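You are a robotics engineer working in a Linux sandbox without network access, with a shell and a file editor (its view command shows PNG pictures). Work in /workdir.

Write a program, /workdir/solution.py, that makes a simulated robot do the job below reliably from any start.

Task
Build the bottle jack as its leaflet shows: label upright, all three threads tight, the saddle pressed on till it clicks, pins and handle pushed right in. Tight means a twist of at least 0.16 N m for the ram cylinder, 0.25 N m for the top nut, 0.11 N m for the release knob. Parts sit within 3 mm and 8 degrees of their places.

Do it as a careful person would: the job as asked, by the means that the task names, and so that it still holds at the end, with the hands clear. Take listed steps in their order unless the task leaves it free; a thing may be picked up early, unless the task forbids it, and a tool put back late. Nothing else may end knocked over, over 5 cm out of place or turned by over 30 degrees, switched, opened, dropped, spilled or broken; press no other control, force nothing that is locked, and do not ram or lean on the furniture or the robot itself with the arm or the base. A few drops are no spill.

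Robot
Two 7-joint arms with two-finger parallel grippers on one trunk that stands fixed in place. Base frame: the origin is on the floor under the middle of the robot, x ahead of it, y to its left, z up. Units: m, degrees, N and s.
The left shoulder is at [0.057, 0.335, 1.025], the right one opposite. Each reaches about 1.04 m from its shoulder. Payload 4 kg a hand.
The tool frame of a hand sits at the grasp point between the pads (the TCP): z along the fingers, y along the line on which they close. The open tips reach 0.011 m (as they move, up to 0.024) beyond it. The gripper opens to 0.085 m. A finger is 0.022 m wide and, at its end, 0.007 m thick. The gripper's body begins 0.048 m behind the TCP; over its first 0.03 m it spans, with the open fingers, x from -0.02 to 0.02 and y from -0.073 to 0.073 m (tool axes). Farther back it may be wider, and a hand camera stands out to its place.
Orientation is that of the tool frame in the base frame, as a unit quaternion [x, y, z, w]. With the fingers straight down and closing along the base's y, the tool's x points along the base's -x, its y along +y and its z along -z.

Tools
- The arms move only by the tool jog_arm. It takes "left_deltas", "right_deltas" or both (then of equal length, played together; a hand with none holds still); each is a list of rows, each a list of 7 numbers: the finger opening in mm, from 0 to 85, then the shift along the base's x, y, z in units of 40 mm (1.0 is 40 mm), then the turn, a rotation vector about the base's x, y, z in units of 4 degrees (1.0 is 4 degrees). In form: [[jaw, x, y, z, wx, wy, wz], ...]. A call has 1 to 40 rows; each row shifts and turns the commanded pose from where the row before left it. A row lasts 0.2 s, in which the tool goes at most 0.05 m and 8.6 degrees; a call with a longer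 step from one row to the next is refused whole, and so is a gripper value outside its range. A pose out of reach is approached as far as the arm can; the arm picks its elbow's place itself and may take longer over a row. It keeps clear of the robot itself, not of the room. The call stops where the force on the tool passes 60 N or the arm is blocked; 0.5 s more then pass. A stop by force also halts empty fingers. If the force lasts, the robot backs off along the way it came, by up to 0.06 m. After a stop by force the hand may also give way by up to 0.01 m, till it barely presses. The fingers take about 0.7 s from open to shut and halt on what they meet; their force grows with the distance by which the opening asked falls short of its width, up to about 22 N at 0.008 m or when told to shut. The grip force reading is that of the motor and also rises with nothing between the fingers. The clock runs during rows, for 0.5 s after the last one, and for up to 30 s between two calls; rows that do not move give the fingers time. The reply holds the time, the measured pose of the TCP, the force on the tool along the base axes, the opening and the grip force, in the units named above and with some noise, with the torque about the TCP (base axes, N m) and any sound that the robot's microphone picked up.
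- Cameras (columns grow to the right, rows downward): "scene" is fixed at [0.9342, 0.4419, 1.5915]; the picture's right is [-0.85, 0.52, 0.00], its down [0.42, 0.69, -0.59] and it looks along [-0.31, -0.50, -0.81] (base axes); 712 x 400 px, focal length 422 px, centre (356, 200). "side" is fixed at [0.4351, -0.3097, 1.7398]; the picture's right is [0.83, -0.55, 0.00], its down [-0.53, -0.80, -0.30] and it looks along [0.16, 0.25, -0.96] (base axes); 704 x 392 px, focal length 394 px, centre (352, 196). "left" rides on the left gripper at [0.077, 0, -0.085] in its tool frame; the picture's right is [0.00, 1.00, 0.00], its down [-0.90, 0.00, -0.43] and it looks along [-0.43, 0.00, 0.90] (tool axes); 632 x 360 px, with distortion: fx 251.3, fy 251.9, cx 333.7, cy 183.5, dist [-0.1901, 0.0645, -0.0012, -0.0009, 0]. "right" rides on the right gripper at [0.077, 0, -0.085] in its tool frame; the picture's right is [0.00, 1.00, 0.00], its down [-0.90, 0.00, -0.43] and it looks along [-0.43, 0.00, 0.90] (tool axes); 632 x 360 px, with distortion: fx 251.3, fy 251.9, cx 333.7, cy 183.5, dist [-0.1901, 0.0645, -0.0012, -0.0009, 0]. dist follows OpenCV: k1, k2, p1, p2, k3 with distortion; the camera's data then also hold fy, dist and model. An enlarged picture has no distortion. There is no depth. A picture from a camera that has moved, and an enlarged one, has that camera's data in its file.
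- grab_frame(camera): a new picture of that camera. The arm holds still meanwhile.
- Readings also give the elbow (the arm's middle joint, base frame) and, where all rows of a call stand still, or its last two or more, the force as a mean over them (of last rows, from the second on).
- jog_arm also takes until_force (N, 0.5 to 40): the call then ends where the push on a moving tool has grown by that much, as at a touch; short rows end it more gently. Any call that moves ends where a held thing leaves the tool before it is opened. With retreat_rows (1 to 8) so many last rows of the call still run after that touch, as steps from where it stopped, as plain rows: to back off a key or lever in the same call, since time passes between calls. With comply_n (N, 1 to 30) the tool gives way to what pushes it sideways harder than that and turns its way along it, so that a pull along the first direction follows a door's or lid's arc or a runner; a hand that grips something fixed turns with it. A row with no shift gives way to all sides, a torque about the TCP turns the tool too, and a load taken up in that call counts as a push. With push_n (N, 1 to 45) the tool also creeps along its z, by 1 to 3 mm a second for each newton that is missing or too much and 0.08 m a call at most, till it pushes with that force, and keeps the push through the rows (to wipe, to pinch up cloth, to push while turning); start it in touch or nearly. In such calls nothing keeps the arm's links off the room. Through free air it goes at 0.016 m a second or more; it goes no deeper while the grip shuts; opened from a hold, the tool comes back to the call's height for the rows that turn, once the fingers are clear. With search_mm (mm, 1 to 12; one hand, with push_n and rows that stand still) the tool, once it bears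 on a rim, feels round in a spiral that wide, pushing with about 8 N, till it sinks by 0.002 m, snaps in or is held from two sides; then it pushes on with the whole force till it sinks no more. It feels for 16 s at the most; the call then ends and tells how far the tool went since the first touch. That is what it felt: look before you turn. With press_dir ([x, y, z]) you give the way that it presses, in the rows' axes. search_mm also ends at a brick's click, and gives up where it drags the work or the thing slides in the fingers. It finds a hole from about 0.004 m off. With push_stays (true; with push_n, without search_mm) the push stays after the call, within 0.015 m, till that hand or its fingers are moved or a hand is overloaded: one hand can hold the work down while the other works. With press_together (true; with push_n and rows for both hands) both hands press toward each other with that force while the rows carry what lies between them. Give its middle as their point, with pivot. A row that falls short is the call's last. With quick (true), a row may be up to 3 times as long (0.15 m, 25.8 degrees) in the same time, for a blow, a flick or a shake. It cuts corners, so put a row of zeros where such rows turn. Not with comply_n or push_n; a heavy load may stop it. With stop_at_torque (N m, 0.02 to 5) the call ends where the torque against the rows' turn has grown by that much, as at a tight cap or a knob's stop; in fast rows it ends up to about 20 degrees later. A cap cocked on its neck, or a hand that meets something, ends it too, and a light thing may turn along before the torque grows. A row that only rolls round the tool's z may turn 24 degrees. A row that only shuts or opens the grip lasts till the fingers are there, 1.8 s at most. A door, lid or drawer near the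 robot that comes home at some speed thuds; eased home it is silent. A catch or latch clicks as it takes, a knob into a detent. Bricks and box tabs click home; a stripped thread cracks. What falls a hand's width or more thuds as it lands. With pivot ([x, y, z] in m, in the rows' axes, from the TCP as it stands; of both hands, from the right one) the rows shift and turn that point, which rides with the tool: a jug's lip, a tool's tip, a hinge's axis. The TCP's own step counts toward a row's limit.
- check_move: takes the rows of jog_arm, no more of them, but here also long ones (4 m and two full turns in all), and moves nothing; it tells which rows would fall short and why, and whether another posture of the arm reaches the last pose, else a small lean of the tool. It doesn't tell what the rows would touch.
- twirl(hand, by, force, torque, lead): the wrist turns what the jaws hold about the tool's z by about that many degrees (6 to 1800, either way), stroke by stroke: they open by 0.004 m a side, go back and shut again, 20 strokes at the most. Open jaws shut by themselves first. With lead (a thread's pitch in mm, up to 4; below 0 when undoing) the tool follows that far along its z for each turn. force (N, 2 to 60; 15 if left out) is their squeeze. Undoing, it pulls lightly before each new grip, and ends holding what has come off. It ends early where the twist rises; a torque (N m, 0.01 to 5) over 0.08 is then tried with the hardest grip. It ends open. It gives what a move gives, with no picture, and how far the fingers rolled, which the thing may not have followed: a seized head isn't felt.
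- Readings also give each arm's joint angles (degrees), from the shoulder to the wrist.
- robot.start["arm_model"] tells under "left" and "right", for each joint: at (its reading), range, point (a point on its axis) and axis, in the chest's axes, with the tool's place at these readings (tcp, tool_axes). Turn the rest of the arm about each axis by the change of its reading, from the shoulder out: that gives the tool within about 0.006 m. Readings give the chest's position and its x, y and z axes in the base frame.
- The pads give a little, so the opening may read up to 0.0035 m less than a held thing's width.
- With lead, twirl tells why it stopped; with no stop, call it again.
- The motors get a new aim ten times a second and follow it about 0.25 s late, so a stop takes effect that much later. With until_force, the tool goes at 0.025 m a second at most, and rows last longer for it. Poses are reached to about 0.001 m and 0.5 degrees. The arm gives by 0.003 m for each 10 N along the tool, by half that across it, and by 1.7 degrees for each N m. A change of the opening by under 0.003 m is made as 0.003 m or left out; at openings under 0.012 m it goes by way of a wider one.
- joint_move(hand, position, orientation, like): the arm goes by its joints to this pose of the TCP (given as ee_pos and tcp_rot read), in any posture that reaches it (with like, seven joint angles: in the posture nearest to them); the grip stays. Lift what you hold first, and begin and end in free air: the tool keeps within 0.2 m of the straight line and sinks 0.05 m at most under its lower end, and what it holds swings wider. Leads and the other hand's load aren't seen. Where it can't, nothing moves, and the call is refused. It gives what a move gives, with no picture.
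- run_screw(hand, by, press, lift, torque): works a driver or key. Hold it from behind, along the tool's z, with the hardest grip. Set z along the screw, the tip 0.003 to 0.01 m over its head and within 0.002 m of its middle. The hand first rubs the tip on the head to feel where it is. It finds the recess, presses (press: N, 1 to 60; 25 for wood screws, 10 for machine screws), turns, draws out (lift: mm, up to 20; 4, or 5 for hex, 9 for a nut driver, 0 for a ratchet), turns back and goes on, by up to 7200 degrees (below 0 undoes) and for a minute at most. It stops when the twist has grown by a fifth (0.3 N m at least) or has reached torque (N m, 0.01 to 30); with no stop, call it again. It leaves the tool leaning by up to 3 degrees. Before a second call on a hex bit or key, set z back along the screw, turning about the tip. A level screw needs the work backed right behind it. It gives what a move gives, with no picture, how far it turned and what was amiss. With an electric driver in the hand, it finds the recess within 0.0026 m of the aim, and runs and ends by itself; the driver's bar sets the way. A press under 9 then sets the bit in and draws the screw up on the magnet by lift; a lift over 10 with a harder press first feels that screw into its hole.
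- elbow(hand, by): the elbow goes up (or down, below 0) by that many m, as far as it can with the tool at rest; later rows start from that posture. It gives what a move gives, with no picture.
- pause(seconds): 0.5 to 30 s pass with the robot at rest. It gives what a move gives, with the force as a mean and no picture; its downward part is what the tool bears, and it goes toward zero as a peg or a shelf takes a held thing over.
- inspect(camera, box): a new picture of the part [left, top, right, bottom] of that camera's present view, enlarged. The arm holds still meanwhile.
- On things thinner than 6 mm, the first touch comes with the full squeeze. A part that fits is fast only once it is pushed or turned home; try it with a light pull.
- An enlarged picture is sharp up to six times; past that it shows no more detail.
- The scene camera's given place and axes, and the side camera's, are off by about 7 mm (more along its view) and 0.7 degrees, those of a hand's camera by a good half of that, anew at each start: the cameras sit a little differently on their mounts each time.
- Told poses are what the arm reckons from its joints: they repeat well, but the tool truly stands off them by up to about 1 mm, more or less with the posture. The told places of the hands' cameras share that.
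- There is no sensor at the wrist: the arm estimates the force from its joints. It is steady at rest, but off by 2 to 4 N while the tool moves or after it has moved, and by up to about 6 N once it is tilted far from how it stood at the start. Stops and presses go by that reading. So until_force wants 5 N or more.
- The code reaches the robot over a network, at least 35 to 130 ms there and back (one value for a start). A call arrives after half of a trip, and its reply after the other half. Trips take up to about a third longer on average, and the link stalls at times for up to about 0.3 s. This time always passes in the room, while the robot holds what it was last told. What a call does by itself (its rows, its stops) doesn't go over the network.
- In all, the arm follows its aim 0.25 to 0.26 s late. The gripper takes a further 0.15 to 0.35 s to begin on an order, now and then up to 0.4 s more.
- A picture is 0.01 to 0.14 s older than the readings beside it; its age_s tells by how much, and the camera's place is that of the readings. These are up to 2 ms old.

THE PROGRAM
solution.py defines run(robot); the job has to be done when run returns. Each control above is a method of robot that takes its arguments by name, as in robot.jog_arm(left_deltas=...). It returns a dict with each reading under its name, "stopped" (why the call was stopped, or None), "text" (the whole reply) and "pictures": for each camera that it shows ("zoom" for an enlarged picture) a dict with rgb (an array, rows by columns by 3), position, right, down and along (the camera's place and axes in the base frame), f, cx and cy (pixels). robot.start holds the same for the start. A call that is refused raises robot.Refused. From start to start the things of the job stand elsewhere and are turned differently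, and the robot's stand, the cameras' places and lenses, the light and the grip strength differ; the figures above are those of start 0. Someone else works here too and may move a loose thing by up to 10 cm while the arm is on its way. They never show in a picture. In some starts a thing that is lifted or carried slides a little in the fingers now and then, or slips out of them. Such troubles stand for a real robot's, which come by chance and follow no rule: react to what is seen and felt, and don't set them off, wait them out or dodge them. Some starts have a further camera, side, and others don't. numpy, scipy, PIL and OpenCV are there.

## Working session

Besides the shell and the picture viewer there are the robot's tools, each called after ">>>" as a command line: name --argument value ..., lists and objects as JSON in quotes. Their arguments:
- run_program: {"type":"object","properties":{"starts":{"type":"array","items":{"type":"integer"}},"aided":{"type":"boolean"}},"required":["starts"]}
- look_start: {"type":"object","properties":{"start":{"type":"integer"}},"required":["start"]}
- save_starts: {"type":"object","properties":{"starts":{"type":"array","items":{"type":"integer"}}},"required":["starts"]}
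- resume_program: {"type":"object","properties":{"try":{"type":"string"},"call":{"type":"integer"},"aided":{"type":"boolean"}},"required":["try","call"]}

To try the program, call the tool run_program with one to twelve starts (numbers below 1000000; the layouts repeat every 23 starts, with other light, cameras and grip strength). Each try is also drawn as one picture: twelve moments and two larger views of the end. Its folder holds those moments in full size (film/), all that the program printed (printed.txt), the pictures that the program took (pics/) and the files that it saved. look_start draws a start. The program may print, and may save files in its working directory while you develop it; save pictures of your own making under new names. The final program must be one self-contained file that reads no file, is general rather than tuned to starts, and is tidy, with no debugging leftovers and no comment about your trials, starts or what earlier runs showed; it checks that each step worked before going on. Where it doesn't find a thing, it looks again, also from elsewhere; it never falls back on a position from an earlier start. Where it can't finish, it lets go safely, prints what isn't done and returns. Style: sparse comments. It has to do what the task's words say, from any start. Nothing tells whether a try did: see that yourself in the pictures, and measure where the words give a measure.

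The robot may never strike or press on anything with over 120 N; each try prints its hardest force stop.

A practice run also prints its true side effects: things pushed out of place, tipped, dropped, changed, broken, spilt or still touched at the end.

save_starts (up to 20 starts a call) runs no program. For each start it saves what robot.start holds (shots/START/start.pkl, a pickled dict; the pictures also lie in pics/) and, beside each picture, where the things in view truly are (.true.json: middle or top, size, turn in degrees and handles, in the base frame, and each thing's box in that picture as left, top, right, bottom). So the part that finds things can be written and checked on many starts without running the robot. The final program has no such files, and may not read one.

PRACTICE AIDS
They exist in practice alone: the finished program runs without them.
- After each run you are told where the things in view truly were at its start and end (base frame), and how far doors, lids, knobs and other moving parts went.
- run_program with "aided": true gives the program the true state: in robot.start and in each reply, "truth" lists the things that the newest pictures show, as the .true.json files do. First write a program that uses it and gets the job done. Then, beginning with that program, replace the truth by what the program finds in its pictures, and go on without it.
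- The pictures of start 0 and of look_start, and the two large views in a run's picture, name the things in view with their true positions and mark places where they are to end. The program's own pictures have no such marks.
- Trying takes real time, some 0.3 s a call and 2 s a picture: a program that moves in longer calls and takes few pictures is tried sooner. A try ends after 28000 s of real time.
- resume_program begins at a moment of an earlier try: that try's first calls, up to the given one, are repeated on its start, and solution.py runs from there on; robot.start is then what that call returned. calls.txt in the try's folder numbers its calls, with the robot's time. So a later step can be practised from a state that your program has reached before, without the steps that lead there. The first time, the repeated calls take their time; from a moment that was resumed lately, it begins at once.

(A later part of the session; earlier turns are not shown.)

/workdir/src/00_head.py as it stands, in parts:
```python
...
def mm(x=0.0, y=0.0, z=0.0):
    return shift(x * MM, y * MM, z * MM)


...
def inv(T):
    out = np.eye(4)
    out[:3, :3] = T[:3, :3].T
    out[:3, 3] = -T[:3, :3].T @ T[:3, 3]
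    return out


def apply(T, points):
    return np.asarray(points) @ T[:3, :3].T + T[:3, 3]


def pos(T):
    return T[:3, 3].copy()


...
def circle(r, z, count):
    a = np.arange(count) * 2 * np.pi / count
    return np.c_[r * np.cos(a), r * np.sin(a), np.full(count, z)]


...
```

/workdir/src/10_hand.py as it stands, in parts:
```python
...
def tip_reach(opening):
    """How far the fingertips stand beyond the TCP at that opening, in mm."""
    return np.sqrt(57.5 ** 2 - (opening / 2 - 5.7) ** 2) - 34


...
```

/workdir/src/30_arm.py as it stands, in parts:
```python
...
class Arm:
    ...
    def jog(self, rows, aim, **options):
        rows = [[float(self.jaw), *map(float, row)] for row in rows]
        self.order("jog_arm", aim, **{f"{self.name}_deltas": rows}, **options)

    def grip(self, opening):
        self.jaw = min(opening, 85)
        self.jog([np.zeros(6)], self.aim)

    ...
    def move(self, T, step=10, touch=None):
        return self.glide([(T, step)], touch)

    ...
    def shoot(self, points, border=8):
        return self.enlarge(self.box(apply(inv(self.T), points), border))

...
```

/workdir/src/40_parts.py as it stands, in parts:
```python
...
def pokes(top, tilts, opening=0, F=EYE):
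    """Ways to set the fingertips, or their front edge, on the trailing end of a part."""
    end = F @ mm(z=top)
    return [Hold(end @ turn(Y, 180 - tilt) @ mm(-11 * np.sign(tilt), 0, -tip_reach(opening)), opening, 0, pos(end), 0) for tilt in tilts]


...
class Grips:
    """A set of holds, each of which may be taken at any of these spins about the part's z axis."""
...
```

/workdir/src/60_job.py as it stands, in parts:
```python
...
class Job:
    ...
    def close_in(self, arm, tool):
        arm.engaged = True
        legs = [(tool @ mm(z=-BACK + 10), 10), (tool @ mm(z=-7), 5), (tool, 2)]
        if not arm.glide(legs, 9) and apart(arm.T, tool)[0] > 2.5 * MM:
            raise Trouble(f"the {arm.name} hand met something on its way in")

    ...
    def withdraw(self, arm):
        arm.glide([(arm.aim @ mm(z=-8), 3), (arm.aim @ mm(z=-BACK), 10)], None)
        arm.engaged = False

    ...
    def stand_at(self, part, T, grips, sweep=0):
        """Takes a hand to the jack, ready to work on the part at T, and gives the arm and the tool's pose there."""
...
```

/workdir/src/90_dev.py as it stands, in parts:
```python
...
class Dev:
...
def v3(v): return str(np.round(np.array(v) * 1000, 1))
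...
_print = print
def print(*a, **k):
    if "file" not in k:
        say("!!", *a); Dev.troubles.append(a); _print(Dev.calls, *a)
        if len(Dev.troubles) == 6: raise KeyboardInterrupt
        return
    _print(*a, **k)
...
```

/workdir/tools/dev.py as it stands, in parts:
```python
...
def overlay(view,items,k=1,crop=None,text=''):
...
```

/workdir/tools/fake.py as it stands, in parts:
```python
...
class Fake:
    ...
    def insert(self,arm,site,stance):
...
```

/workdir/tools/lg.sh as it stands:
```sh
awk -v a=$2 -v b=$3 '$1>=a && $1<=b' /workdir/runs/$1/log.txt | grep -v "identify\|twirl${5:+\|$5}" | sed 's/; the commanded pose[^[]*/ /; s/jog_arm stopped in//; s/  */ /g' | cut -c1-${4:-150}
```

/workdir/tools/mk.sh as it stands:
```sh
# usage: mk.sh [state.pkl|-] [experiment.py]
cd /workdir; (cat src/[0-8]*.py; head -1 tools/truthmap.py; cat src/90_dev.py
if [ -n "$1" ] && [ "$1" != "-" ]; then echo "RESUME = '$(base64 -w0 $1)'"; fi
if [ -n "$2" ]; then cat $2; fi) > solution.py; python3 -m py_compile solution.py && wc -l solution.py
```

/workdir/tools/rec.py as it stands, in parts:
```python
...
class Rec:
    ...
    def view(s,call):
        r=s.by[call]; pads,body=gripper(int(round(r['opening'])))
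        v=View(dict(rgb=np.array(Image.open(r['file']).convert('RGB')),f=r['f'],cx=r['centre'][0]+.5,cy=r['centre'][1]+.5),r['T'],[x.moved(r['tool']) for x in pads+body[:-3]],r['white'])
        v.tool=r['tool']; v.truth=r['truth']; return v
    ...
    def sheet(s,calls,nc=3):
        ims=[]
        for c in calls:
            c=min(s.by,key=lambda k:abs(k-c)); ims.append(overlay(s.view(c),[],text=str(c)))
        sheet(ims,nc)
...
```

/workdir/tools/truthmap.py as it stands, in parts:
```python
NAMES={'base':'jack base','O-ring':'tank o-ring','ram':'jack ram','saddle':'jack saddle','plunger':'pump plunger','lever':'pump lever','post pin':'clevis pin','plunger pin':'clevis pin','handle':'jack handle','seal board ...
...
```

```bash
cd /workdir && for s in 0 1 3 8 11 14 20; do echo == $s; awk '/INSTALL O-ring/{f=1} /INSTALL ram cyl/{f=0} f' runs/057_start$s/log.txt | grep -v "identify\| base\|squeeze\|INSTALL\| spot\| place\|survey" | sed 's/; the commanded pose[^[]*/ /; s/jog_arm stopped in//; s/  */ /g' | cut -c1-130 | head -16; done
```

```text
== 0
 173 378 PLAN O-ring to goal left tilt 42/42 w4 cost 3.1 1s
 194 419 load O-ring True s0.72/0.72x1 slid [-0.3 0.1 -0.3] [-0.6 -0.2 0.3] e[-0.3 0.9 -0.1] y155 t1
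 197 424 let go at [-1. -0.4 15.3] F [-1.6 1.9 0. ]
 199 428 finish
 201 428 height O-ring None s0.45/0.45x9 e[-1.9 -0.2 0.7] y153 t0
 209 448 row 25 (left hand): touch [] [[-1.0, 3.2, -0.3]]
 211 452 press O-ring (6, 2.5) 2.3
 213 452 height O-ring None s0.35/0.4x9 e[-1.1 -1.8 0.6] y153 t0
 213 452 !! O-ring: the O-ring is not on the jack
 249 491 finish
 251 491 height O-ring -0.1 s0.62/0.62x9 e[0.9 0.1 0.2] y153 t0
== 1
 154 339 PLAN O-ring to goal left tilt 42/42 w4 cost 3.1 1s
 176 381 load O-ring True s0.73/0.73x1 slid [0.4 0. 0.3] [-0.2 -0.4 0.8] e[-0. 0.9 0.2] y165 t1
 179 386 let go at [ 0.8 -0.4 15.8] F [-0.3 0.4 1.7]
 181 390 finish
 183 390 height O-ring 12.5 s0.34/0.61x9 e[-1. 2.1 2.8] y165 t1
 196 422 row 12 (right hand): touch [] [[-2.3, 1.0, 3.0]]
 198 425 press O-ring (6, 2.5) 13.8
 200 425 height O-ring 15.8 s0.54/0.8x9 e[-0.6 -0. 3.1] y165 t1
 200 425 !! O-ring: no hand can get at the O-ring
 230 457 finish
 232 457 height O-ring 12.5 s0.52/0.64x9 e[-0.3 0. 0.9] y165 t1
 248 509 row 24 (left hand): touch [] [[-0.3, -0.2, 3.5]]
 250 513 press O-ring (6, 2.5) 3.2
 252 513 height O-ring 10.0 s0.47/0.57x9 e[-0.4 -1. -1.1] y164 t9
== 3
 173 390 PLAN O-ring to goal left tilt 42/42 w4 cost 3.1 1s
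 190 417 load O-ring True s0.7/0.7x1 slid [ 1.4 -0.4 -0. ] [ 0.4 -0.8 2.9] e[-0.4 -0.2 0.7] y162 t3
 193 422 let go at [ 1.1 -0.3 15.8] F [ 0.3 1.8 -0.5]
 195 425 finish
 197 425 height O-ring None s0.45/0.48x9 e[ 1. -0.1 -4.2] y162 t10
 207 448 row 25 (left hand): touch [] [[-1.2, 1.5, 0.1]]
 209 452 press O-ring (6, 2.5) 3.9
 211 452 height O-ring 8.2 s0.33/0.56x9 e[-0.2 -1. 4.4] y162 t10
 218 473 row 23 (left hand): touch [] [[0.1, 0.2, 0.5]]
 220 476 press O-ring (6, 2.5) 3.9
 222 476 height O-ring 9.8 s0.59/0.66x9 e[-0.1 -0.3 1.7] y162 t9
 229 493 row 21 (left hand): touch [] [[1.5, 1.5, -0.8]]
 231 496 press O-ring (6, 2.5) 6.2
 233 496 height O-ring 8.1 s0.56/0.59x9 e[ 0.2 -0. 0.2] y162 t9
 233 496 !! O-ring: the O-ring does not go right in
 264 531 finish
== 8
 173 382 PLAN O-ring to goal left tilt 42/42 w4 cost 3.1 1s
 189 407 load O-ring True s0.71/0.71x1 slid [-0.2 0. 0.1] [-0.1 -0.2 -0.2] e[-1.2 0.4 0.1] y150 t0
 192 412 let go at [ 1.1 -0.3 15.5] F [-2.1 -0.7 -0.1]
 194 415 finish
 196 415 height O-ring None s0.38/0.51x9 e[-1.1 0.6 -8.2] y150 t2
 205 435 row 19 (left hand): touch [] [[0.6, -2.7, -0.3]]
 207 438 press O-ring (6, 2.5) 8.9
 209 438 height O-ring None s0.25/0.44x9 e[-0.5 -0.2 -8.6] y150 t3
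 209 438 !! O-ring: the O-ring is not on the jack
 253 488 !! O-ring: there is no clear way for the right arm
 352 523 !! O-ring: there is no clear way for the right arm
 444 550 !! O-ring: there is no clear way for the right arm
 545 596 !! O-ring: there is no clear way for the right arm
 648 634 !! O-ring: there is no clear way for the right arm
== 11
 155 330 PLAN O-ring to goal left tilt 42/42 w4 cost 3.1 1s
 176 373 load O-ring True s0.69/0.69x1 slid [-1.1 -0.6 0.3] [ 1.1 -0.4 1.8] e[-0.1 1. -0. ] y149 t3
 179 378 let go at [-0.7 -0.2 15.7] F [ 0.5 0.1 -1.3]
 181 382 finish
 183 382 height O-ring -0.1 s0.52/0.52x9 e[ 0.3 0.2 -0.6] y149 t0
== 14
 153 340 PLAN O-ring to goal left tilt 42/42 w4 cost 3.1 1s
 175 381 load O-ring True s0.74/0.74x1 slid [ 1. -0.5 -0.1] [ 0.4 -0.9 2.5] e[0.3 0.2 0.2] y162 t2
 178 386 let go at [ 0.8 -0.5 15.6] F [1.2 0.7 0.1]
 180 389 finish
 182 389 height O-ring -0.1 s0.74/0.74x9 e[-0.3 0.7 -0. ] y163 t0
== 20
 236 469 PLAN O-ring to goal left tilt 42/42 w4 cost 3.1 1s
 257 508 load O-ring True s0.79/0.79x1 slid [ 0.6 -0.3 -0.1] [0.5 0.3 0.7] e[0.4 0.9 0.5] y154 t1
 260 512 let go at [ 0.9 -0.3 16.1] F [-0.7 0.6 2.5]
 262 516 finish
 264 516 height O-ring -0.5 s0.71/0.71x9 e[ 0.1 1.3 -0. ] y155 t0
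```

```bash
cd /workdir && sh tools/lg.sh 057_start1 252 790 135 " base\|squeeze\|survey\| spot\| label" | head -90
```

```text
 252 513 height O-ring 10.0 s0.47/0.57x9 e[-0.4 -1. -1.1] y164 t9
 252 513 INSTALL ram cylinder
 252 513 PLAN ram cylinder to stop [463.9 -95.7 756. ] right tilt 0/0 w31.8 cost 6.3 1s
 275 557 load ram cylinder True s0.37/0.55x14 slid [-0.5 0.1 1.6] [-0. 0.2 0.1] e[ 0.2 -0.3 -0.6] y-6 t90
 276 560 let go at [-135.4 -39.3 0.4] F [ 0.8 0.3 -0.8]
 278 563 PLAN ram cylinder to goal left tilt 45/45 w31.8 cost 1.9 0s
 295 602 !! ram cylinder: joint_move was refused: it found no way there; nothing moved
 300 606 load ram cylinder True s0.42/0.42x14 slid [-0.1 -0.1 0.2] [-0.1 -0.3 0.1] e[-0.2 0.3 0.4] y-179 t90
 301 609 let go at [-135.1 -39. 1. ] F [-1.7 -0.2 -0.8]
 340 650 PLAN ram cylinder to goal right tilt 45/45 w31.8 cost 1.9 0s
 366 710 load ram cylinder True s0.34/0.34x14 slid [-0.3 0.1 0.1] [ 0.2 -0. -0.2] e[ 0.1 -1.1 0.2] y-75 t0
 368 710 place s0.64/0.64x1 [ 0.2 -0.1 -0. ] [0. 0. 0.]
 369 716 row 17 (right hand): touch [] [[0.7, 2.2, -4.2]]
 369 716 let go at [-0. 0.1 5.3] F [ 0.7 2.2 -4.2]
 371 718 finish
 382 736 height ram cylinder -0.2 s0.53/0.54x3 e[ 0.8 -0. -5.2] y-75 t0
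 391 857 height ram cylinder -5.1 s0.52/0.53x2 e[ 1.1 -0. -5. ] y-75 t0
 391 857 INSTALL oil tank
 391 857 PLAN oil tank to goal right tilt 0/0 w55.6 cost 0.4 0s
 416 903 load oil tank True s0.55/0.55x14 slid [-0.1 0. -0.1] [-0.1 0.2 0. ] e[-0.2 -0.7 0.2] y-89 t0
 418 903 place s0.65/0.65x1 [-0.2 -0.2 -0. ] [0. 0. 0.]
 419 912 row 31 (right hand): touch [] [[0.6, 0.6, -3.9]]
 424 919 load oil tank True s0.56/0.56x14 slid [ 0.1 0. -0. ] [-0.1 0. -0. ] e[-0.1 -0.3 0. ] y-89 t0
 426 919 place s0.66/0.66x1 [-0.2 -0. 0. ] [0. 0. 0.]
 427 927 row 30 (right hand): touch [] [[1.0, 1.3, -3.0]]
 432 935 load oil tank True s0.54/0.55x14 slid [ 0. 0. -0.] [-0. 0. -0.] e[ 0.2 0.2 -0.4] y-89 t0
 434 935 place s0.66/0.66x1 [-0.2 -0.1 0. ] [0. 0. 0.]
 435 943 row 31 (right hand): touch [] [[1.3, -0.2, -1.2]]
 440 952 load oil tank True s0.54/0.54x14 slid [ 0.2 -0. 0.1] [ 0. 0.1 -0. ] e[-0. -0.6 0.8] y-92 t0
 442 952 place s0.66/0.66x1 [-0.2 -0.2 0. ] [0. 0. 0.]
 443 959 row 29 (right hand): touch [] [[1.3, -0.9, -2.2]]
 448 967 load oil tank True s0.54/0.55x14 slid [0.3 0. 0.1] [-0. 0. -0.] e[ 0.6 -0.6 0.6] y-92 t0
 450 967 place s0.68/0.68x1 [-0.2 -0.2 -0. ] [0. 0. 0.]
 451 975 row 30 (right hand): touch [] [[0.5, 1.2, -2.9]]
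 456 982 load oil tank True s0.54/0.55x14 slid [-0. -0. 0.] [ 0. 0. -0.] e[-0.3 0.4 0.6] y-92 t0
 458 982 place s0.67/0.67x1 [-0.2 -0.1 0. ] [0. 0. 0.]
 459 990 row 30 (right hand): touch [] [[-0.3, -0.7, -2.5]]
 464 998 load oil tank True s0.32/0.57x14 slid [-0.1 -0. 3.6] [ 0. 0. -0.1] e[ 0.3 -0.3 0.4] y-94 t0
 466 998 place s0.64/0.64x1 [-0.2 -0.1 -0. ] [0. 0. 0.]
 467 1006 row 29 (right hand): touch [] [[0.9, -0.2, -1.3]]
 472 1014 load oil tank True s0.57/0.57x14 slid [0. 0. 0.] [-0. -0. -0.] e[-0. -0.6 -0.3] y-94 t0
 474 1014 place s0.67/0.67x1 [-0.3 -0. 0. ] [0. 0. 0.]
 475 1022 row 31 (right hand): touch [] [[0.6, -0.7, -2.8]]
 480 1030 load oil tank True s0.57/0.57x14 slid [-0. -0. 0.] [ 0. 0. -0.] e[-0.5 0.2 0.5] y-94 t0
 482 1030 place s0.7/0.7x1 [-0.3 -0.1 -0. ] [0. 0. 0.]
 483 1038 row 29 (right hand): touch [] [[0.2, -0.2, -1.7]]
 488 1046 load oil tank True s0.57/0.57x14 slid [-0. 0. 0.] [-0. 0. -0.] e[-0.4 -0.5 -0. ] y-94 t0
 490 1046 place s0.68/0.68x1 [-0.2 -0.1 -0. ] [0. 0. 0.]
 491 1053 row 29 (right hand): touch [] [[1.5, 1.3, -1.5]]
 492 1059 !! oil tank: the oil tank does not go in
 499 1066 load oil tank True s0.63/0.64x14 slid [-0.1 0. 0. ] [ 0. -0.1 -0. ] e[-0.2 0.2 0.5] y-94 t0
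 500 1069 let go at [-135.3 19.6 -22.4] F [-0.6 -1.4 -3. ]
 535 1105 PLAN oil tank to goal right tilt 0/0 w55.6 cost 0.4 0s
 558 1160 load oil tank True s0.56/0.58x14 slid [-0.8 -0.1 -0.2] [ 0. -0.2 -0. ] e[-0.7 -0.2 -0.3] y-91 t1
 560 1160 place s0.68/0.68x1 [-0.2 0.1 -0. ] [0. 0. 0.]
 561 1168 row 30 (right hand): touch [] [[-0.3, -0.4, -2.7]]
 566 1176 load oil tank True s0.57/0.58x14 slid [ 0. 0. -0.] [ 0. 0. -0.] e[0.2 0.4 0.5] y-91 t1
 568 1176 place s0.7/0.7x1 [-0.2 0. 0. ] [0. 0. 0.]
 569 1184 row 31 (right hand): touch [] [[0.8, -0.6, -1.8]]
 574 1192 load oil tank True s0.58/0.58x14 slid [ 0. 0. -0.] [-0. 0. -0.] e[-0.6 0.5 -0.2] y-91 t1
 576 1192 place s0.71/0.71x1 [-0.2 -0. 0. ] [0. 0. 0.]
 577 1200 row 33 (right hand): touch [] [[1.7, -0.2, -2.2]]
 582 1208 load oil tank True s0.58/0.58x14 slid [-0. 0. -0.] [ 0. -0. -0.] e[-0.5 0.2 0.2] y-91 t0
 584 1208 place s0.7/0.7x1 [-0.2 -0. 0. ] [0. 0. 0.]
 585 1216 row 32 (right hand): touch [] [[1.6, -0.6, -1.7]]
 590 1224 load oil tank True s0.59/0.59x14 slid [ 0. 0. -0.] [-0. 0. -0.] e[-0.8 0.4 -0.2] y-91 t0
 592 1224 place s0.72/0.72x1 [-0.2 0.1 0. ] [0. 0. 0.]
 593 1232 row 31 (right hand): touch [] [[0.5, -0.9, -2.8]]
 598 1240 load oil tank True s0.58/0.59x14 slid [ 0. -0. -0.] [ 0. 0. -0.] e[ 0. -0.2 -0.2] y-91 t0
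 600 1240 place s0.7/0.7x1 [-0.3 -0. 0. ] [0. 0. 0.]
 601 1248 row 31 (right hand): touch [] [[0.9, -1.9, -2.6]]
 606 1256 load oil tank True s0.59/0.59x14 slid [ 0. -0. -0.] [ 0. 0. -0.] e[-0.7 0.6 -0. ] y-91 t0
 608 1256 place s0.7/0.7x1 [-0.2 -0. -0. ] [0. 0. 0.]
 609 1264 row 31 (right hand): touch [] [[1.2, -0.3, -2.9]]
 614 1272 load oil tank True s0.58/0.58x14 slid [ 0. 0. -0.] [-0. -0. -0.] e[-0.1 -0.3 0.2] y-91 t1
 616 1272 place s0.71/0.71x1 [-0.2 0. -0. ] [0. 0. 0.]
 617 1280 row 33 (right hand): touch [] [[1.6, -0.1, -2.4]]
 622 1288 load oil tank True s0.58/0.58x14 slid [-0. 0. -0.] [-0. 0. -0.] e[-0.3 -0.4 0.1] y-91 t1
 624 1288 place s0.69/0.69x1 [-0.2 0. -0. ] [0. 0. 0.]
 625 1296 row 33 (right hand): touch [] [[0.0, 1.0, -4.2]]
 630 1304 load oil tank True s0.58/0.58x14 slid [ 0. -0. -0.] [-0. 0. -0.] e[-0.3 -0.1 -0.2] y-91 t1
 632 1304 place s0.72/0.72x1 [-0.2 0.1 0. ] [0. 0. 0.]
 633 1313 row 32 (right hand): touch [] [[1.0, 0.6, -2.7]]
 634 1318 !! oil tank: the oil tank does not go in
 640 1324 load oil tank True s0.61/0.61x14 slid [0.1 0. 0. ] [-0. 0. -0.] e[-0.7 0.6 0.2] y-91 t0
 641 1327 let go at [-135.9 19.3 -22.2] F [ 0.1 0.4 -1.8]
 677 1368 PLAN oil tank to goal right tilt 0/0 w55.6 cost 0.3 0s
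 702 1426 load oil tank True s0.55/0.55x14 slid [-0.3 -0. -0.1] [-0.2 0. -0. ] e[-0.2 0.9 -0.5] y-87 t0
 704 1426 place s0.69/0.69x1 [-0.1 0.1 -0. ] [0. 0. 0.]
 705 1434 row 33 (right hand): touch [] [[2.4, 0.2, -4.4]]
```

```bash
cd /workdir && cat tools/rec.py; cat > /tmp/ringtruth.py <<'E'
import pickle,sys,numpy as np
for run,a,b in (("057_start1",180,800),("057_start3",195,300),("057_start8",194,260),("057_start0",199,260)):
    rec=pickle.load(open(f"runs/{run}/rec.pkl","rb")); last=None; out=[]
    for r in rec:
        if a<=r["call"]<=b:
            d={t["name"]:t for t in r["truth"]}
            n=[k for k in d if "O-ring" in k or "o-ring" in k]; bn=[k for k in d if "base" in k]
            if n and bn:
                v=(tuple(np.round((np.array(d[n[0]]["centre"])-d[bn[0]]["centre"])*1000-(10,34,0),1)[:2]), round(d[n[0]]["centre"][2]*1000-740,1), d[n[0]]["tilt"])
                if v!=last: out.append((r["call"],v)); last=v
    print(run, str(out).replace("np.float64",""))
E
python3 /tmp/ringtruth.py
```

```text
import sys,os
sys.path.insert(0,'/workdir/tools')
from dev import *
class Rec:
    def __init__(s,run):
        s.dir=sorted(glob.glob('/workdir/runs/*_start*'))[-1] if run=='-' else glob.glob(f'/workdir/runs/{run}*')[0]
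        s.rec=pickle.load(open(s.dir+'/rec.pkl','rb'))
        fs=sorted(glob.glob(s.dir+'/pics/*_zoom.png'),key=lambda f:int(os.path.basename(f).split('_')[0]))
        s.shots=[r for r in s.rec if r['kind']=='shot']
        if len(fs)!=len(s.shots): print('count',len(fs),len(s.shots))
        for r,f in zip(s.shots[::-1],fs[::-1]): r['file']=f
        s.by={r['call']:r for r in s.shots}
    def view(s,call):
        r=s.by[call]; pads,body=gripper(int(round(r['opening'])))
        v=View(dict(rgb=np.array(Image.open(r['file']).convert('RGB')),f=r['f'],cx=r['centre'][0]+.5,cy=r['centre'][1]+.5),r['T'],[x.moved(r['tool']) for x in pads+body[:-3]],r['white'])
        v.tool=r['tool']; v.truth=r['truth']; return v
    def bench(s,call):
        b=Bench()
        r=[r for r in s.rec if 'state' in r and r['call']<=call][-1]
        for n,(T,f) in r['state'].items(): b.things[n].T,b.things[n].fitted=T,f
        b.origin=b.base.T; return b
    def sheet(s,calls,nc=3):
        ims=[]
        for c in calls:
            c=min(s.by,key=lambda k:abs(k-c)); ims.append(overlay(s.view(c),[],text=str(c)))
        sheet(ims,nc)
if __name__=='__main__':
    Rec(sys.argv[1]).sheet([int(a) for a in sys.argv[2:]],min(3,len(sys.argv)-2))
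def mosaics(R,call):
    out=[]; pads,body=gripper(85)
    for r in [r for r in R.rec if r['kind']=='mosaic' and r['call']<=call][-2:]:
        rgb=cv2.imdecode(r['png'],1); v=View(dict(rgb=rgb,f=r['f'],cx=r['centre'][0]+.5,cy=r['centre'][1]+.5),r['T'],[x.moved(r['tool']) for x in pads+body[:-3]],r['white'])
        v.blank=np.unpackbits(r['blank'])[:rgb.shape[0]*rgb.shape[1]].reshape(rgb.shape[:2])>0; out.append(v)
    return out
057_start1 [(181, (((19.0), (12.0)), 57.0, 1)), (182, (((1.0), (-1.0)), 31.0, 1)), (251, (((1.0), (-0.0)), 28.0, 9)), (422, (((1.0), (-0.0)), 27.0, 8)), (446, (((1.0), (-0.0)), 27.0, 7)), (497, (((1.0), (-0.0)), 27.0, 6)), (588, (((1.0), (-0.0)), 26.0, 5)), (708, (((1.0), (-0.0)), 26.0, 4)), (725, (((1.0), (-0.0)), 25.0, 2)), (733, (((1.0), (-0.0)), 24.0, 1))]
057_start3 [(195, (((15.0), (16.0)), 57.0, 3)), (196, (((0.0), (-0.0)), 26.0, 10)), (210, (((0.0), (-0.0)), 25.0, 10)), (221, (((0.0), (-0.0)), 25.0, 9))]
057_start8 [(194, (((16.0), (17.0)), 56.0, 0)), (195, (((1.0), (-1.0)), 30.0, 2)), (208, (((1.0), (-1.0)), 30.0, 3))]
057_start0 [(199, (((-25.0), (12.0)), 56.0, 1)), (200, (((-4.0), (1.0)), 21.0, 0))]
```

```bash
cd /workdir && export OMP_NUM_THREADS=1 OPENBLAS_NUM_THREADS=1 && python3 - <<'E'
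import sys; sys.path.insert(0,'tools')
from rec import *
ims=[]
for run,cs in (("057_start8",(196,209)),("057_start1",(183,252)),("057_start3",(211,233))):
    R=Rec(run)
    for c in cs: ims.append(overlay(R.view(c),[],text=f"{run[4:]} {c}"))
sheet(ims,2)
E
```

```text
(no output)
```

View /tmp/m.png

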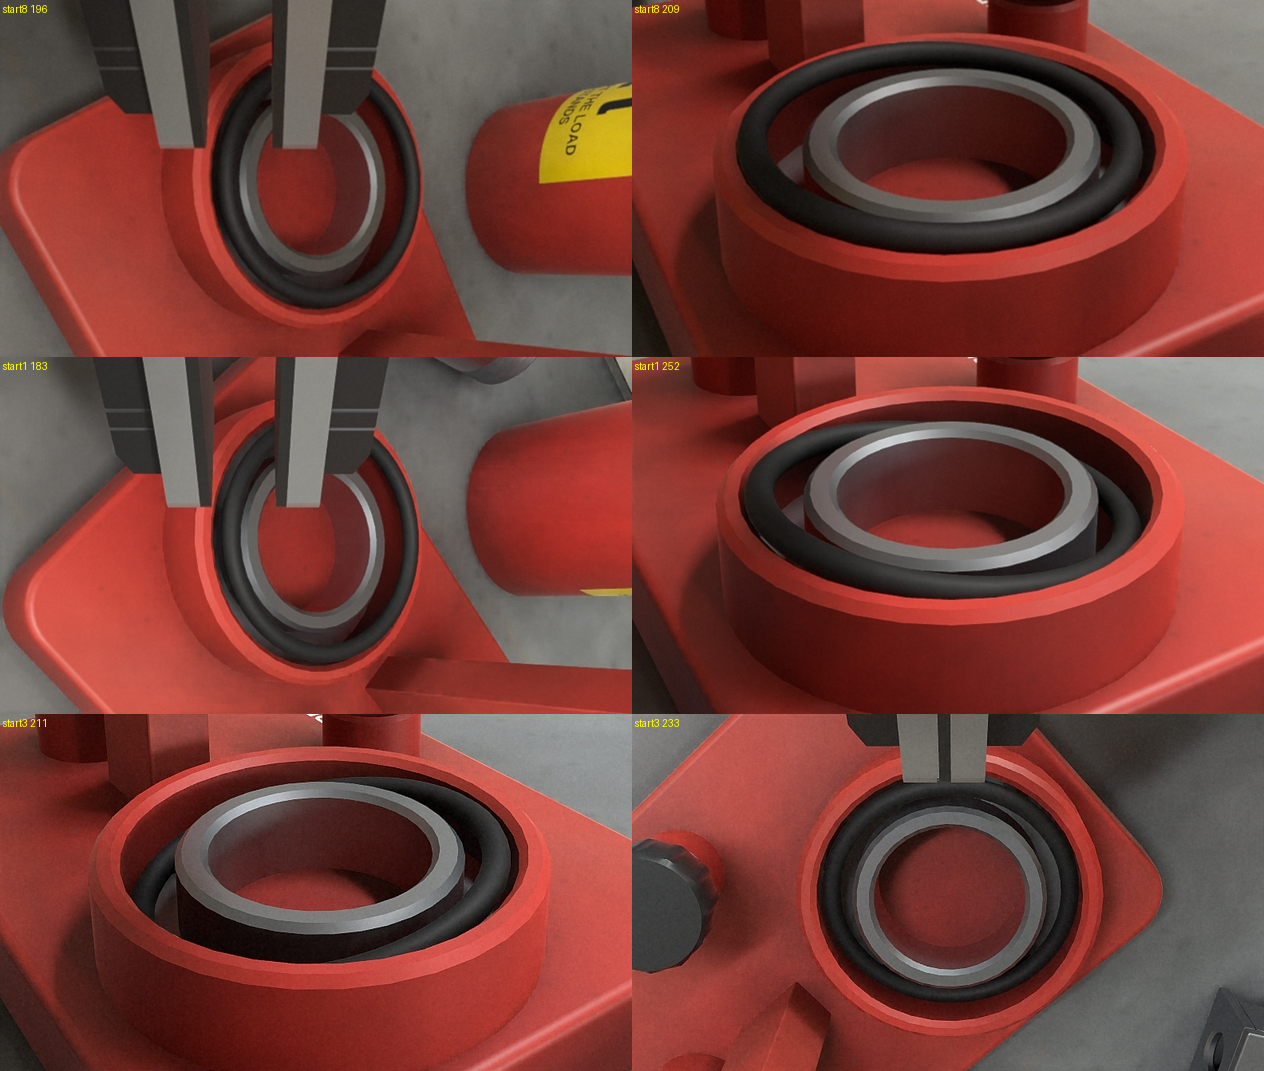

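```bash
cd /workdir && for s in 0 1 3 8 11 14 20; do echo $s $(awk '/INSTALL O-ring/{f=1} f' runs/057_start$s/log.txt | grep " base " | head -1 | grep -o "yaw [-0-9.]*") $(grep "height O-ring" runs/057_start$s/log.txt | head -1 | grep -o "y[0-9]* t[0-9]*"); done
cat > exp/t1.py <<'E'
def tr(part):
    ts = [t for t in Dev.now if t["name"] == NAMES.get(part.name, part.name)]
    return np.r_[np.array(ts[0]["centre"]) * 1000, ts[0]["tilt"], ts[0]["yaw"]] if ts else np.zeros(4)
def EXPERIMENT(job):
    b = job.bench; part = b.things["O-ring"]
    place = b.base.T @ part.goal
    arm, tool = job.stand_at(part, place @ mm(z=16), Grips(pokes(4, (0,), 44)), 60)
    def look(tag):
        arm.shoot(apply(place, circle(0.04, 0, 8))); _print(tag, tr(part), tr(b.base), arm.force, v3(pos(inv(tool) @ arm.T)), re.findall("heard.*", arm.text))
    look("start"); job.close_in(arm, tool)
    arm.move(tool @ mm(z=14), 1, 6); look("touch")
    here = arm.T
    arm.jog([np.zeros(6)] * 3, None, push_n=10); look("push")
    for a in (20, 20, 20):
        arm.jog([np.r_[0, 0, 0, 0, 0, -a / 4 / 5]] * 5, None, push_n=8); look("twist")
    job.withdraw(arm); look("end")
E
sh tools/mk.sh runs/057_start8/state_194.pkl exp/t1.py
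```

```text
0 yaw 5.9 y153 t0
1 yaw 0.3 y165 t1
3 yaw 0.1 y162 t10
8 yaw -0.1 y150 t2
11 yaw 0.0 y149 t0
14 yaw 0.0 y163 t0
20 yaw 4.7 y155 t0
2090 solution.py
```

>>> resume_program --try "057_start8" --call 194 --aided true

```text
start 8: the program ran to its end; ended at 438 s after 19 calls; force stops 0; side effects: none; picture: runs/058_start8/film.png
truly, at the start (base frame, m): tank o-ring middle [0.465, 0.191, 0.769], turned -96.0 degrees; oil tank middle [0.696, -0.006, 0.79], turned -179.0 degrees; jack ram middle [0.575, 0.276, 0.82], turned -96.0 degrees; wiper ring middle [0.487, 0.284, 0.769], turned -96.0 degrees; pump plunger middle [0.6, -0.177, 0.786], turned -88.0 degrees; pump lever middle [0.407, -0.05, 0.753], turned -65.0 degrees; clevis pin middle [0.479, -0.185, 0.775], turned -88.0 degrees; clevis pin middle [0.481, -0.243, 0.775], turned -88.0 degrees; jack handle middle [0.566, -0.309, 0.778], turned 2.0 degrees; ram cylinder middle [0.647, 0.382, 0.756], turned -12.0 degrees; top nut middle [0.557, 0.185, 0.771], turned -96.0 degrees; jack saddle middle [0.623, -0.107, 0.75], turned -88.0 degrees; release knob middle [0.68, -0.077, 0.753], turned -46.0 degrees; jack parts board middle [0.564, -0.244, 0.759], turned -88.0 degrees; jack base middle [0.589, 0.01, 0.788], turned -90.0 degrees; paste tin middle [0.559, 0.476, 0.749], turned -90.0 degrees
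truly, at the end (base frame, m): tank o-ring middle [0.599, 0.043, 0.77], turned 148.0 degrees; oil tank middle [0.696, -0.006, 0.79], turned -179.0 degrees; jack ram middle [0.575, 0.276, 0.82], turned -97.0 degrees; wiper ring middle [0.488, 0.284, 0.769], turned -97.0 degrees; pump plunger middle [0.6, -0.177, 0.786], turned -88.0 degrees; pump lever middle [0.407, -0.05, 0.753], turned -65.0 degrees; clevis pin middle [0.479, -0.185, 0.775], turned -88.0 degrees; clevis pin middle [0.481, -0.243, 0.775], turned -88.0 degrees; jack handle middle [0.566, -0.309, 0.778], turned 2.0 degrees; ram cylinder middle [0.647, 0.382, 0.756], turned -12.0 degrees; top nut middle [0.557, 0.185, 0.771], turned -97.0 degrees; jack saddle middle [0.623, -0.107, 0.75], turned -88.0 degrees; release knob middle [0.556, 0.0, 0.771], turned -94.0 degrees; jack base middle [0.589, 0.01, 0.788], turned -90.0 degrees; jack parts board middle [0.561, 0.225, 0.755], turned -97.0 degrees; bottle jack leaflet middle [0.9, 0.111, 0.873], turned -85.0 degrees
truly, parts that move: seal kit box left front ear turns from 90 (shut) to 0 (open) degrees: -0 at the start, -0 to -0 on the way, -0 at the end
start [600.  43. 770.   2. 150.] [589.  10. 788.   0. -90.] [-0.9 -1.  -1.6] [  0.5   0.4 -40.1] []
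touch [600.  43. 770.   2. 150.] [589.  10. 788.   0. -90.] [-2.3  0.2  1.6] [ 0.4 -0.2  6.3] []
push [600.  43. 770.   2. 150.] [589.  10. 788.   0. -90.] [-1.9  0.1  7.8] [ 0.4 -2.2  7.2] []
twist [600.  43. 770.   2. 150.] [589.  10. 788.   0. -90.] [0.5 4.2 7.4] [-3.5 -5.   7.2] []
twist [599.  43. 770.   2. 149.] [589.  10. 788.   0. -90.] [3.1 3.  8. ] [-2.1 -5.5  7.7] []
twist [599.  43. 770.   1. 148.] [589.  10. 788.   0. -90.] [1.  0.4 6.7] [ 0.6 -3.   8.1] []
end [599.  43. 770.   1. 148.] [589.  10. 788.   0. -90.] [-0.4 -0.5 -1.6] [ -0.2   0.6 -25.8] []
done 0 calls 213 clock 438 real 334
```

```bash
cd /workdir && cat > exp/t1.py <<'E'
def tr(part):
    ts = [t for t in Dev.now if t["name"] == NAMES.get(part.name, part.name)]
    return np.r_[np.array(ts[0]["centre"]) * 1000, ts[0]["tilt"], ts[0]["yaw"]] if ts else np.zeros(4)
def EXPERIMENT(job):
    b = job.bench; part = b.things["O-ring"]
    place = b.base.T @ part.goal
    arm, tool = job.stand_at(part, place @ mm(z=16), Grips(pokes(4, (0,), 44)), 60)
    def look(tag):
        arm.shoot(apply(place, circle(0.04, 0, 8))); _print(Dev.calls, tag, tr(part), arm.force, v3(pos(inv(tool) @ arm.T)), re.findall("heard.*", arm.text))
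    job.close_in(arm, tool)
    arm.move(tool @ mm(z=14), 1, 6); look("touch")
    for f in (15, 25, 35):
        arm.jog([np.zeros(6)] * 8, None, push_n=f); look("push")
    _print(arm.text[:600])
    arm.move(tool, 3); look("up")
    arm.grip(0); side = tool @ mm(0, 22, tip_reach(44) - tip_reach(0)); arm.move(side, 3)
    arm.move(side @ mm(z=14), 1, 6); look("touch")
    for f in (15, 25):
        arm.jog([np.zeros(6)] * 8, None, push_n=f); look("push")
    job.withdraw(arm); look("end")
E
sh tools/mk.sh runs/057_start8/state_194.pkl exp/t1.py
```

```text
2094 solution.py
```

>>> resume_program --try "057_start8" --call 194 --aided true

```text
start 8: the program ran to its end; ended at 452 s after 26 calls; force stops 0; side effects: none; picture: runs/059_start8/film.png
truly, at the start (base frame, m): tank o-ring middle [0.465, 0.191, 0.769], turned -96.0 degrees; oil tank middle [0.696, -0.006, 0.79], turned -179.0 degrees; jack ram middle [0.575, 0.276, 0.82], turned -96.0 degrees; wiper ring middle [0.487, 0.284, 0.769], turned -96.0 degrees; pump plunger middle [0.6, -0.177, 0.786], turned -88.0 degrees; pump lever middle [0.407, -0.05, 0.753], turned -65.0 degrees; clevis pin middle [0.479, -0.185, 0.775], turned -88.0 degrees; clevis pin middle [0.481, -0.243, 0.775], turned -88.0 degrees; jack handle middle [0.566, -0.309, 0.778], turned 2.0 degrees; ram cylinder middle [0.647, 0.382, 0.756], turned -12.0 degrees; top nut middle [0.557, 0.185, 0.771], turned -96.0 degrees; jack saddle middle [0.623, -0.107, 0.75], turned -88.0 degrees; release knob middle [0.68, -0.077, 0.753], turned -46.0 degrees; jack parts board middle [0.564, -0.244, 0.759], turned -88.0 degrees; jack base middle [0.589, 0.01, 0.788], turned -90.0 degrees; paste tin middle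 [0.559, 0.476, 0.749], turned -90.0 degrees
truly, at the end (base frame, m): tank o-ring middle [0.599, 0.043, 0.767], turned 149.0 degrees; oil tank middle [0.696, -0.006, 0.79], turned -179.0 degrees; jack ram middle [0.575, 0.276, 0.82], turned -97.0 degrees; wiper ring middle [0.488, 0.284, 0.769], turned -97.0 degrees; pump plunger middle [0.6, -0.177, 0.786], turned -88.0 degrees; pump lever middle [0.407, -0.05, 0.753], turned -65.0 degrees; clevis pin middle [0.479, -0.185, 0.775], turned -88.0 degrees; clevis pin middle [0.481, -0.243, 0.775], turned -88.0 degrees; jack handle middle [0.566, -0.309, 0.778], turned 2.0 degrees; ram cylinder middle [0.647, 0.382, 0.756], turned -12.0 degrees; top nut middle [0.557, 0.185, 0.771], turned -97.0 degrees; jack saddle middle [0.623, -0.107, 0.75], turned -88.0 degrees; release knob middle [0.556, 0.0, 0.771], turned -94.0 degrees; jack base middle [0.589, 0.01, 0.788], turned -90.0 degrees; jack parts board middle [0.561, 0.225, 0.755], turned -97.0 degrees; jack parts board middle [0.564, -0.244, 0.759], turned -88.0 degrees
202 touch [600.  43. 770.   2. 150.] [-2.7  1.5  1.1] [ 0.1 -0.1  6.3] []
204 push [600.  43. 770.   3. 150.] [-5.2  3.9 15.5] [ 0.2 -2.3  7.8] []
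206 push [599.  43. 768.   4. 150.] [-5.8  4.6 24.1] [ 0.4 -3.4  9.8] []
208 push [599.  43. 768.   4. 150.] [-11.2   8.1  35.2] [ 0.5 -2.  10.8] []
clock: 436.4
left_ee_pos: [0.6003, 0.044, 0.7901]
left_tcp_rot: [0.794, -0.608, 0.004, 0.0]
left_contact_force: [-11.2, 8.1, 35.2]
left_mean force: [-10.4, 7.72, 33.99]
left_ft_torque: [0.0, 0.36, -0.05]
left_opening: 0.0471
left_grip_force: 12.0
left_joint angles: [19.1, 56.5, -18.4, 67.0, 17.8, 58.7, 36.0]
left_elbow: [0.3921, 0.2209, 1.2589]
right_ee_pos: [0.3191, -0.3494, 1.1403]
right_tcp_rot: [-0.268, 0.963, -0.001, 0.001]
right_contact_force: [-0.9, 0.6, -0.7]
right_mean force: [-0.94, 0.57, -0.67]
right_ft_torque: [-0.09, -0.34, -0.05]
right_opening: 0.0339
right_grip_force: 0.1
right_
210 up [599.  43. 768.   4. 150.] [-3.7  2.6 18.5] [ 0.8 -1.6 10.4] []
214 touch [599.  43. 767.   3. 149.] [-1.8 -0.4  3.1] [-0.6 21.4  7.3] []
216 push [599.  43. 767.   3. 149.] [-6.2  2.4 15.3] [-0.5 21.4  7.3] []
218 push [599.  43. 767.   3. 149.] [-9.4  4.2 24.7] [-0.5 21.4  7.3] []
220 end [599.  43. 767.   3. 149.] [-1.2 -0.2  0.6] [ -0.9  21.8 -18.3] []
done 0 calls 220 clock 452 real 45
```

```bash
cd /workdir && cat > /tmp/ringtruth.py <<'E'
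import pickle,sys,glob,numpy as np,os
res={}
for f in sorted(glob.glob("runs/*/rec.pkl")):
    run=f.split("/")[1]
    try: rec=pickle.load(open(f,"rb"))
    except Exception: continue
    for i,r in enumerate(rec):
        if r["kind"]=="height" and r["name"]=="O-ring":
            for r2 in rec[i:i+3]:
                d={t["name"]:t for t in r2["truth"]}
                if "tank o-ring" in d: t=d["tank o-ring"]
            else:
                if "tank o-ring" in d: res.setdefault(run.split("_")[1],[]).append((run[:3],round(t["centre"][2]*1000-740),t["tilt"],t.get("size")))
            break
for k,v in res.items(): print(k,v)
E
python3 /tmp/ringtruth.py; grep -n "o-ring" -A12 shots/0/pics/*scene*.true.json 2>/dev/null | head -0; python3 - <<'E'
import json,glob
for s in range(0,21):
    fs=glob.glob(f'/workdir/shots/{s}/**/*.true.json',recursive=True)
    z=set()
    for f in fs:
        d=json.load(open(f)); d=d["things"] if isinstance(d,dict) else d
        z|={str(t.get("size")) for t in d if t["name"]=="tank o-ring"}
    print(s,z,end="; ")
E
```

```text
start4 [('047', 21, 0, [0.058, 0.058, 0.006])]
start1 [('056', 21, 0, [0.058, 0.058, 0.006]), ('057', 31, 1, [0.058, 0.058, 0.006])]
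start11 [('056', 25, 10, [0.058, 0.058, 0.006]), ('057', 21, 0, [0.058, 0.058, 0.006])]
start14 [('056', 25, 8, [0.058, 0.058, 0.006]), ('057', 21, 0, [0.058, 0.058, 0.006])]
start8 [('056', 31, 1, [0.058, 0.058, 0.006]), ('057', 30, 2, [0.058, 0.058, 0.006])]
start0 [('057', 21, 0, [0.058, 0.058, 0.006])]
start20 [('057', 21, 0, [0.058, 0.058, 0.006])]
start3 [('057', 26, 10, [0.058, 0.058, 0.006])]
0 {'[0.058, 0.058, 0.006]'}; 1 {'[0.058, 0.058, 0.006]'}; 2 {'[0.058, 0.058, 0.006]'}; 3 {'[0.058, 0.058, 0.006]'}; 4 {'[0.058, 0.058, 0.006]'}; 5 {'[0.058, 0.058, 0.006]'}; 6 {'[0.058, 0.058, 0.006]'}; 7 {'[0.058, 0.058, 0.006]'}; 8 {'[0.058, 0.058, 0.006]'}; 9 {'[0.058, 0.058, 0.006]'}; 10 {'[0.058, 0.058, 0.006]'}; 11 {'[0.058, 0.058, 0.006]'}; 12 {'[0.058, 0.058, 0.006]'}; 13 {'[0.058, 0.058, 0.006]'}; 14 {'[0.058, 0.058, 0.006]'}; 15 {'[0.058, 0.058, 0.006]'}; 16 {'[0.058, 0.058, 0.006]'}; 17 {'[0.058, 0.058, 0.006]'}; 18 {'[0.058, 0.058, 0.006]'}; 19 {'[0.058, 0.058, 0.006]'}; 20 set(); 
```

```bash
cd /workdir && sed -n 1,150p src/20_vision.py
```

```text
# ---------------------------------------------------------------- pictures

GREY, RED, YELLOW, BLUE = range(4)


def direction(normals):
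    return np.round(np.arctan2(normals[:, 1], normals[:, 0]) * 12 / np.pi).astype(int) % 12


def camera_pose(picture):
    return frame(picture["position"], picture["down"], picture["along"])


class View:
    """An undistorted picture with its camera's pose and the solids that stand in its way."""

    def __init__(self, picture, T, screens=(), white=None):
        self.rgb, self.white = picture["rgb"], white
        self.f, self.centre = picture["f"], np.array([picture["cx"], picture["cy"]]) - 0.5
        self.T, self.screens = T, list(screens)
        self.size = np.array(self.rgb.shape[1::-1])
        self.blank = np.zeros(self.rgb.shape[:2], bool)
        self.levels, self.stacks = {}, {}

    @property
    def eye(self):
        return self.T[:3, 3]

    def project(self, points):
        c = (points - self.eye) @ self.T[:3, :3]
        depth = np.maximum(c[..., 2], 0.01)
        return c[..., :2] / depth[..., None] * self.f + self.centre, depth

    def inside(self, uv, border=3):
        column, row = np.clip(uv, 0, self.size - 1).astype(int).T
        return ((uv > border) & (uv < self.size - 1 - border)).all(-1) & ~self.blank[row, column]

    def colours(self, points):
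        uv = self.project(points)[0].astype(np.float32).reshape(len(points), -1, 2)
        rgb = cv2.remap(self.rgb, uv, None, cv2.INTER_LINEAR, borderMode=cv2.BORDER_REPLICATE)
        return rgb.reshape(points.shape).astype(float)

    def tints(self, points):
        r, g, b = ((self.colours(points) + 10) / self.white).T
        return np.select([r > 1.6 * g, r > 1.45 * b, b > 1.35 * r], [RED, YELLOW, BLUE], GREY)

    def neutral(self):
        pixels = self.rgb[::4, ::4][~self.blank[::4, ::4]] + 10.0
        order = np.argsort(pixels[:, 0] / pixels[:, 2])
        return np.median(pixels[order[len(order) // 10:len(order) // 3]], axis=0)

    def slopes(self, level):
        """Slopes of log brightness in each colour at half size per level, in units of the picture's grain."""
        if level not in self.levels:
            image = self.rgb.astype(np.float32)
            for _ in range(level):
                image = cv2.pyrDown(image)
            image = np.log(cv2.GaussianBlur(image, (0, 0), 0.6 if level else 1.0) + 30)
            gx, gy = (cv2.Sobel(image, cv2.CV_32F, k, 1 - k, scale=0.125) for k in (1, 0))
            grain = max(np.percentile(np.sqrt((gx * gx + gy * gy).sum(2)), 35), 0.003)
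            self.levels[level] = gx / grain, gy / grain
        return self.levels[level]

    def keep_shared(self, other):
        """Drops the edges that another picture of the same size does not have in the same place."""
        for level in range(4):
            own, theirs = np.array(self.slopes(level)), np.array(other.slopes(level))
            self.levels[level] = np.where((own ** 2).sum((0, 3), keepdims=True) < (theirs ** 2).sum((0, 3), keepdims=True), own, theirs)

    def outlines(self, level):
        """For each of twelve directions, how much an edge stands out near each pixel."""
        if level not in self.stacks:
            gx, gy = self.slopes(level)
            xx, xy, yy = (gx * gx).sum(2), (gx * gy).sum(2), (gy * gy).sum(2)
            layers = []
            for a in np.radians(np.arange(0, 180, 15)):
                across = np.maximum(xx * np.cos(a) ** 2 + xy * np.sin(2 * a) + yy * np.sin(a) ** 2, 0)
                clean = np.maximum(np.sqrt(across) - 1.5 * np.sqrt(np.maximum(xx + yy - across, 0)), 0) ** 2
                near = cv2.dilate((clean / (clean + 9)).astype(np.float32), np.ones((3, 3)))
                layers.append(np.pad(near - 0.7 * cv2.GaussianBlur(near, (0, 0), 6), 1))
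            self.stacks[level] = np.array(layers)
        return self.stacks[level]

    def claim(self, shape, T, others):
        """Takes the edges of a known thing out of the search for the others."""
        uv, normal, _, _, inside = self.lay(T, shape.seen(T, self.eye, others))
        stack = self.outlines(1)
        layers, (columns, rows) = direction(normal[inside]), np.round(uv[inside] / 2).astype(int).T + 1
        for k, i, j in product((-1, 0, 1), range(-2, 3), range(-2, 3)):
            stack[(layers + k) % 12, rows + i, columns + j] = 0

    def lay(self, T, edges):
        """Where the edges fall in the picture: points, normals, depths and weights, and which fall inside."""
        at = apply(T, edges.at)
        uv, depth = self.project(at)
        tangent = self.project(at + edges.along @ T[:3, :3].T * 1e-4)[0] - uv
        foreshortening = np.minimum(np.linalg.norm(tangent, axis=1) * depth / self.f / 1e-4, 1)
        normal = unit(tangent)[:, ::-1] * (1, -1)
        return uv, normal, depth, edges.weight * foreshortening, self.inside(uv) & (depth > 0.02)

    def search(self, uv, normal, spread):
        """The offset along each normal to the edge that the picture shows near it, and how sure that is."""
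        level = int(np.clip(np.log2(max(spread, 1) / 1.8), 0, 3))
        scale = 2 ** level
        spread = max(spread / scale, 1.1)
        steps = np.arange(-int(2.5 * spread) - 2, int(2.5 * spread) + 3)
        line = uv[:, None] / scale + normal[:, None] * steps[:, None]
        tangent = (normal[:, ::-1] * (1, -1))[:, None]
        gx, gy = (sum(cv2.remap(g, (line + k * tangent).astype(np.float32), None, cv2.INTER_LINEAR)
                      for k in (-1.5, 0, 1.5)) / 3 for g in self.slopes(level))
        nx, ny = normal[:, None, None, 0], normal[:, None, None, 1]
        across = np.linalg.norm(gx * nx + gy * ny, axis=2)
        lengthwise = np.linalg.norm(gy * nx - gx * ny, axis=2)[:, 1:-1]
        a, b, c = across[:, :-2], across[:, 1:-1], across[:, 2:]
        offset = steps[1:-1] + np.clip(0.5 * (c - a) / np.maximum(2 * b - a - c, 1e-6), -0.5, 0.5)
        clean = np.maximum(b - 1.5 * lengthwise, 0) * (b >= a) * (b > c)
        strength = clean ** 2 / (clean ** 2 + 9)
        near = strength * np.exp(-0.5 * (offset / spread) ** 2)
        pull = near * np.sqrt(clean)
        return scale * (pull * offset).sum(1) / (pull.sum(1) + 1e-9), near.max(1)


Fit = namedtuple("Fit", "T score length")
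COARSE = (4, 2.5, 1.5, 0.8, 0.45, 0.3)
FINE = (1.5, 0.8, 0.45, 0.3)


def match(view, T, edges, spread):
    """For each edge sample: how a small motion of the shape shifts it, how far off it is, its weight and sureness.
    The last column of the motion is a swelling of the whole outline."""
    uv, normal, depth, weight, inside = view.lay(T, edges)
    if inside.sum() < 4:
        return np.zeros((0, 7)), np.zeros(0), np.zeros(0), np.zeros(0)
    uv, normal, depth, weight, at = (a[inside] for a in (uv, normal, depth, weight, edges.at))
    offset, sure = view.search(uv, normal, spread * view.f / np.median(depth))
    pull = np.c_[normal, -(normal * (uv - view.centre)).sum(1) / view.f] @ view.T[:3, :3].T @ T[:3, :3]
    swell = (normal * (uv - uv.mean(0))).sum(1)
    return np.c_[pull, np.cross(at, pull), unit(swell) * len(swell) ** 0.5], offset * depth / view.f, weight, sure


def solve(measure, T, give, spreads, swell=0.25):
    """Moves T, held to its start by give, till the matches that measure(T, spread) lists agree.
    The outline may look swell mm too large or small, so its size says little about its distance."""
    start, spring = T, give @ adjoint(T)
    stiffness = block_diag(spring.T @ spring, (swell * MM) ** -2)
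    for spread in np.repeat(spreads, 3) * MM:
        J, off, weight, sure = map(np.concatenate, zip(*measure(T, spread)))
        w = weight * sure / (6 * MM * spread ** 2)
        H = J.T @ (J * w[:, None]) + stiffness
```

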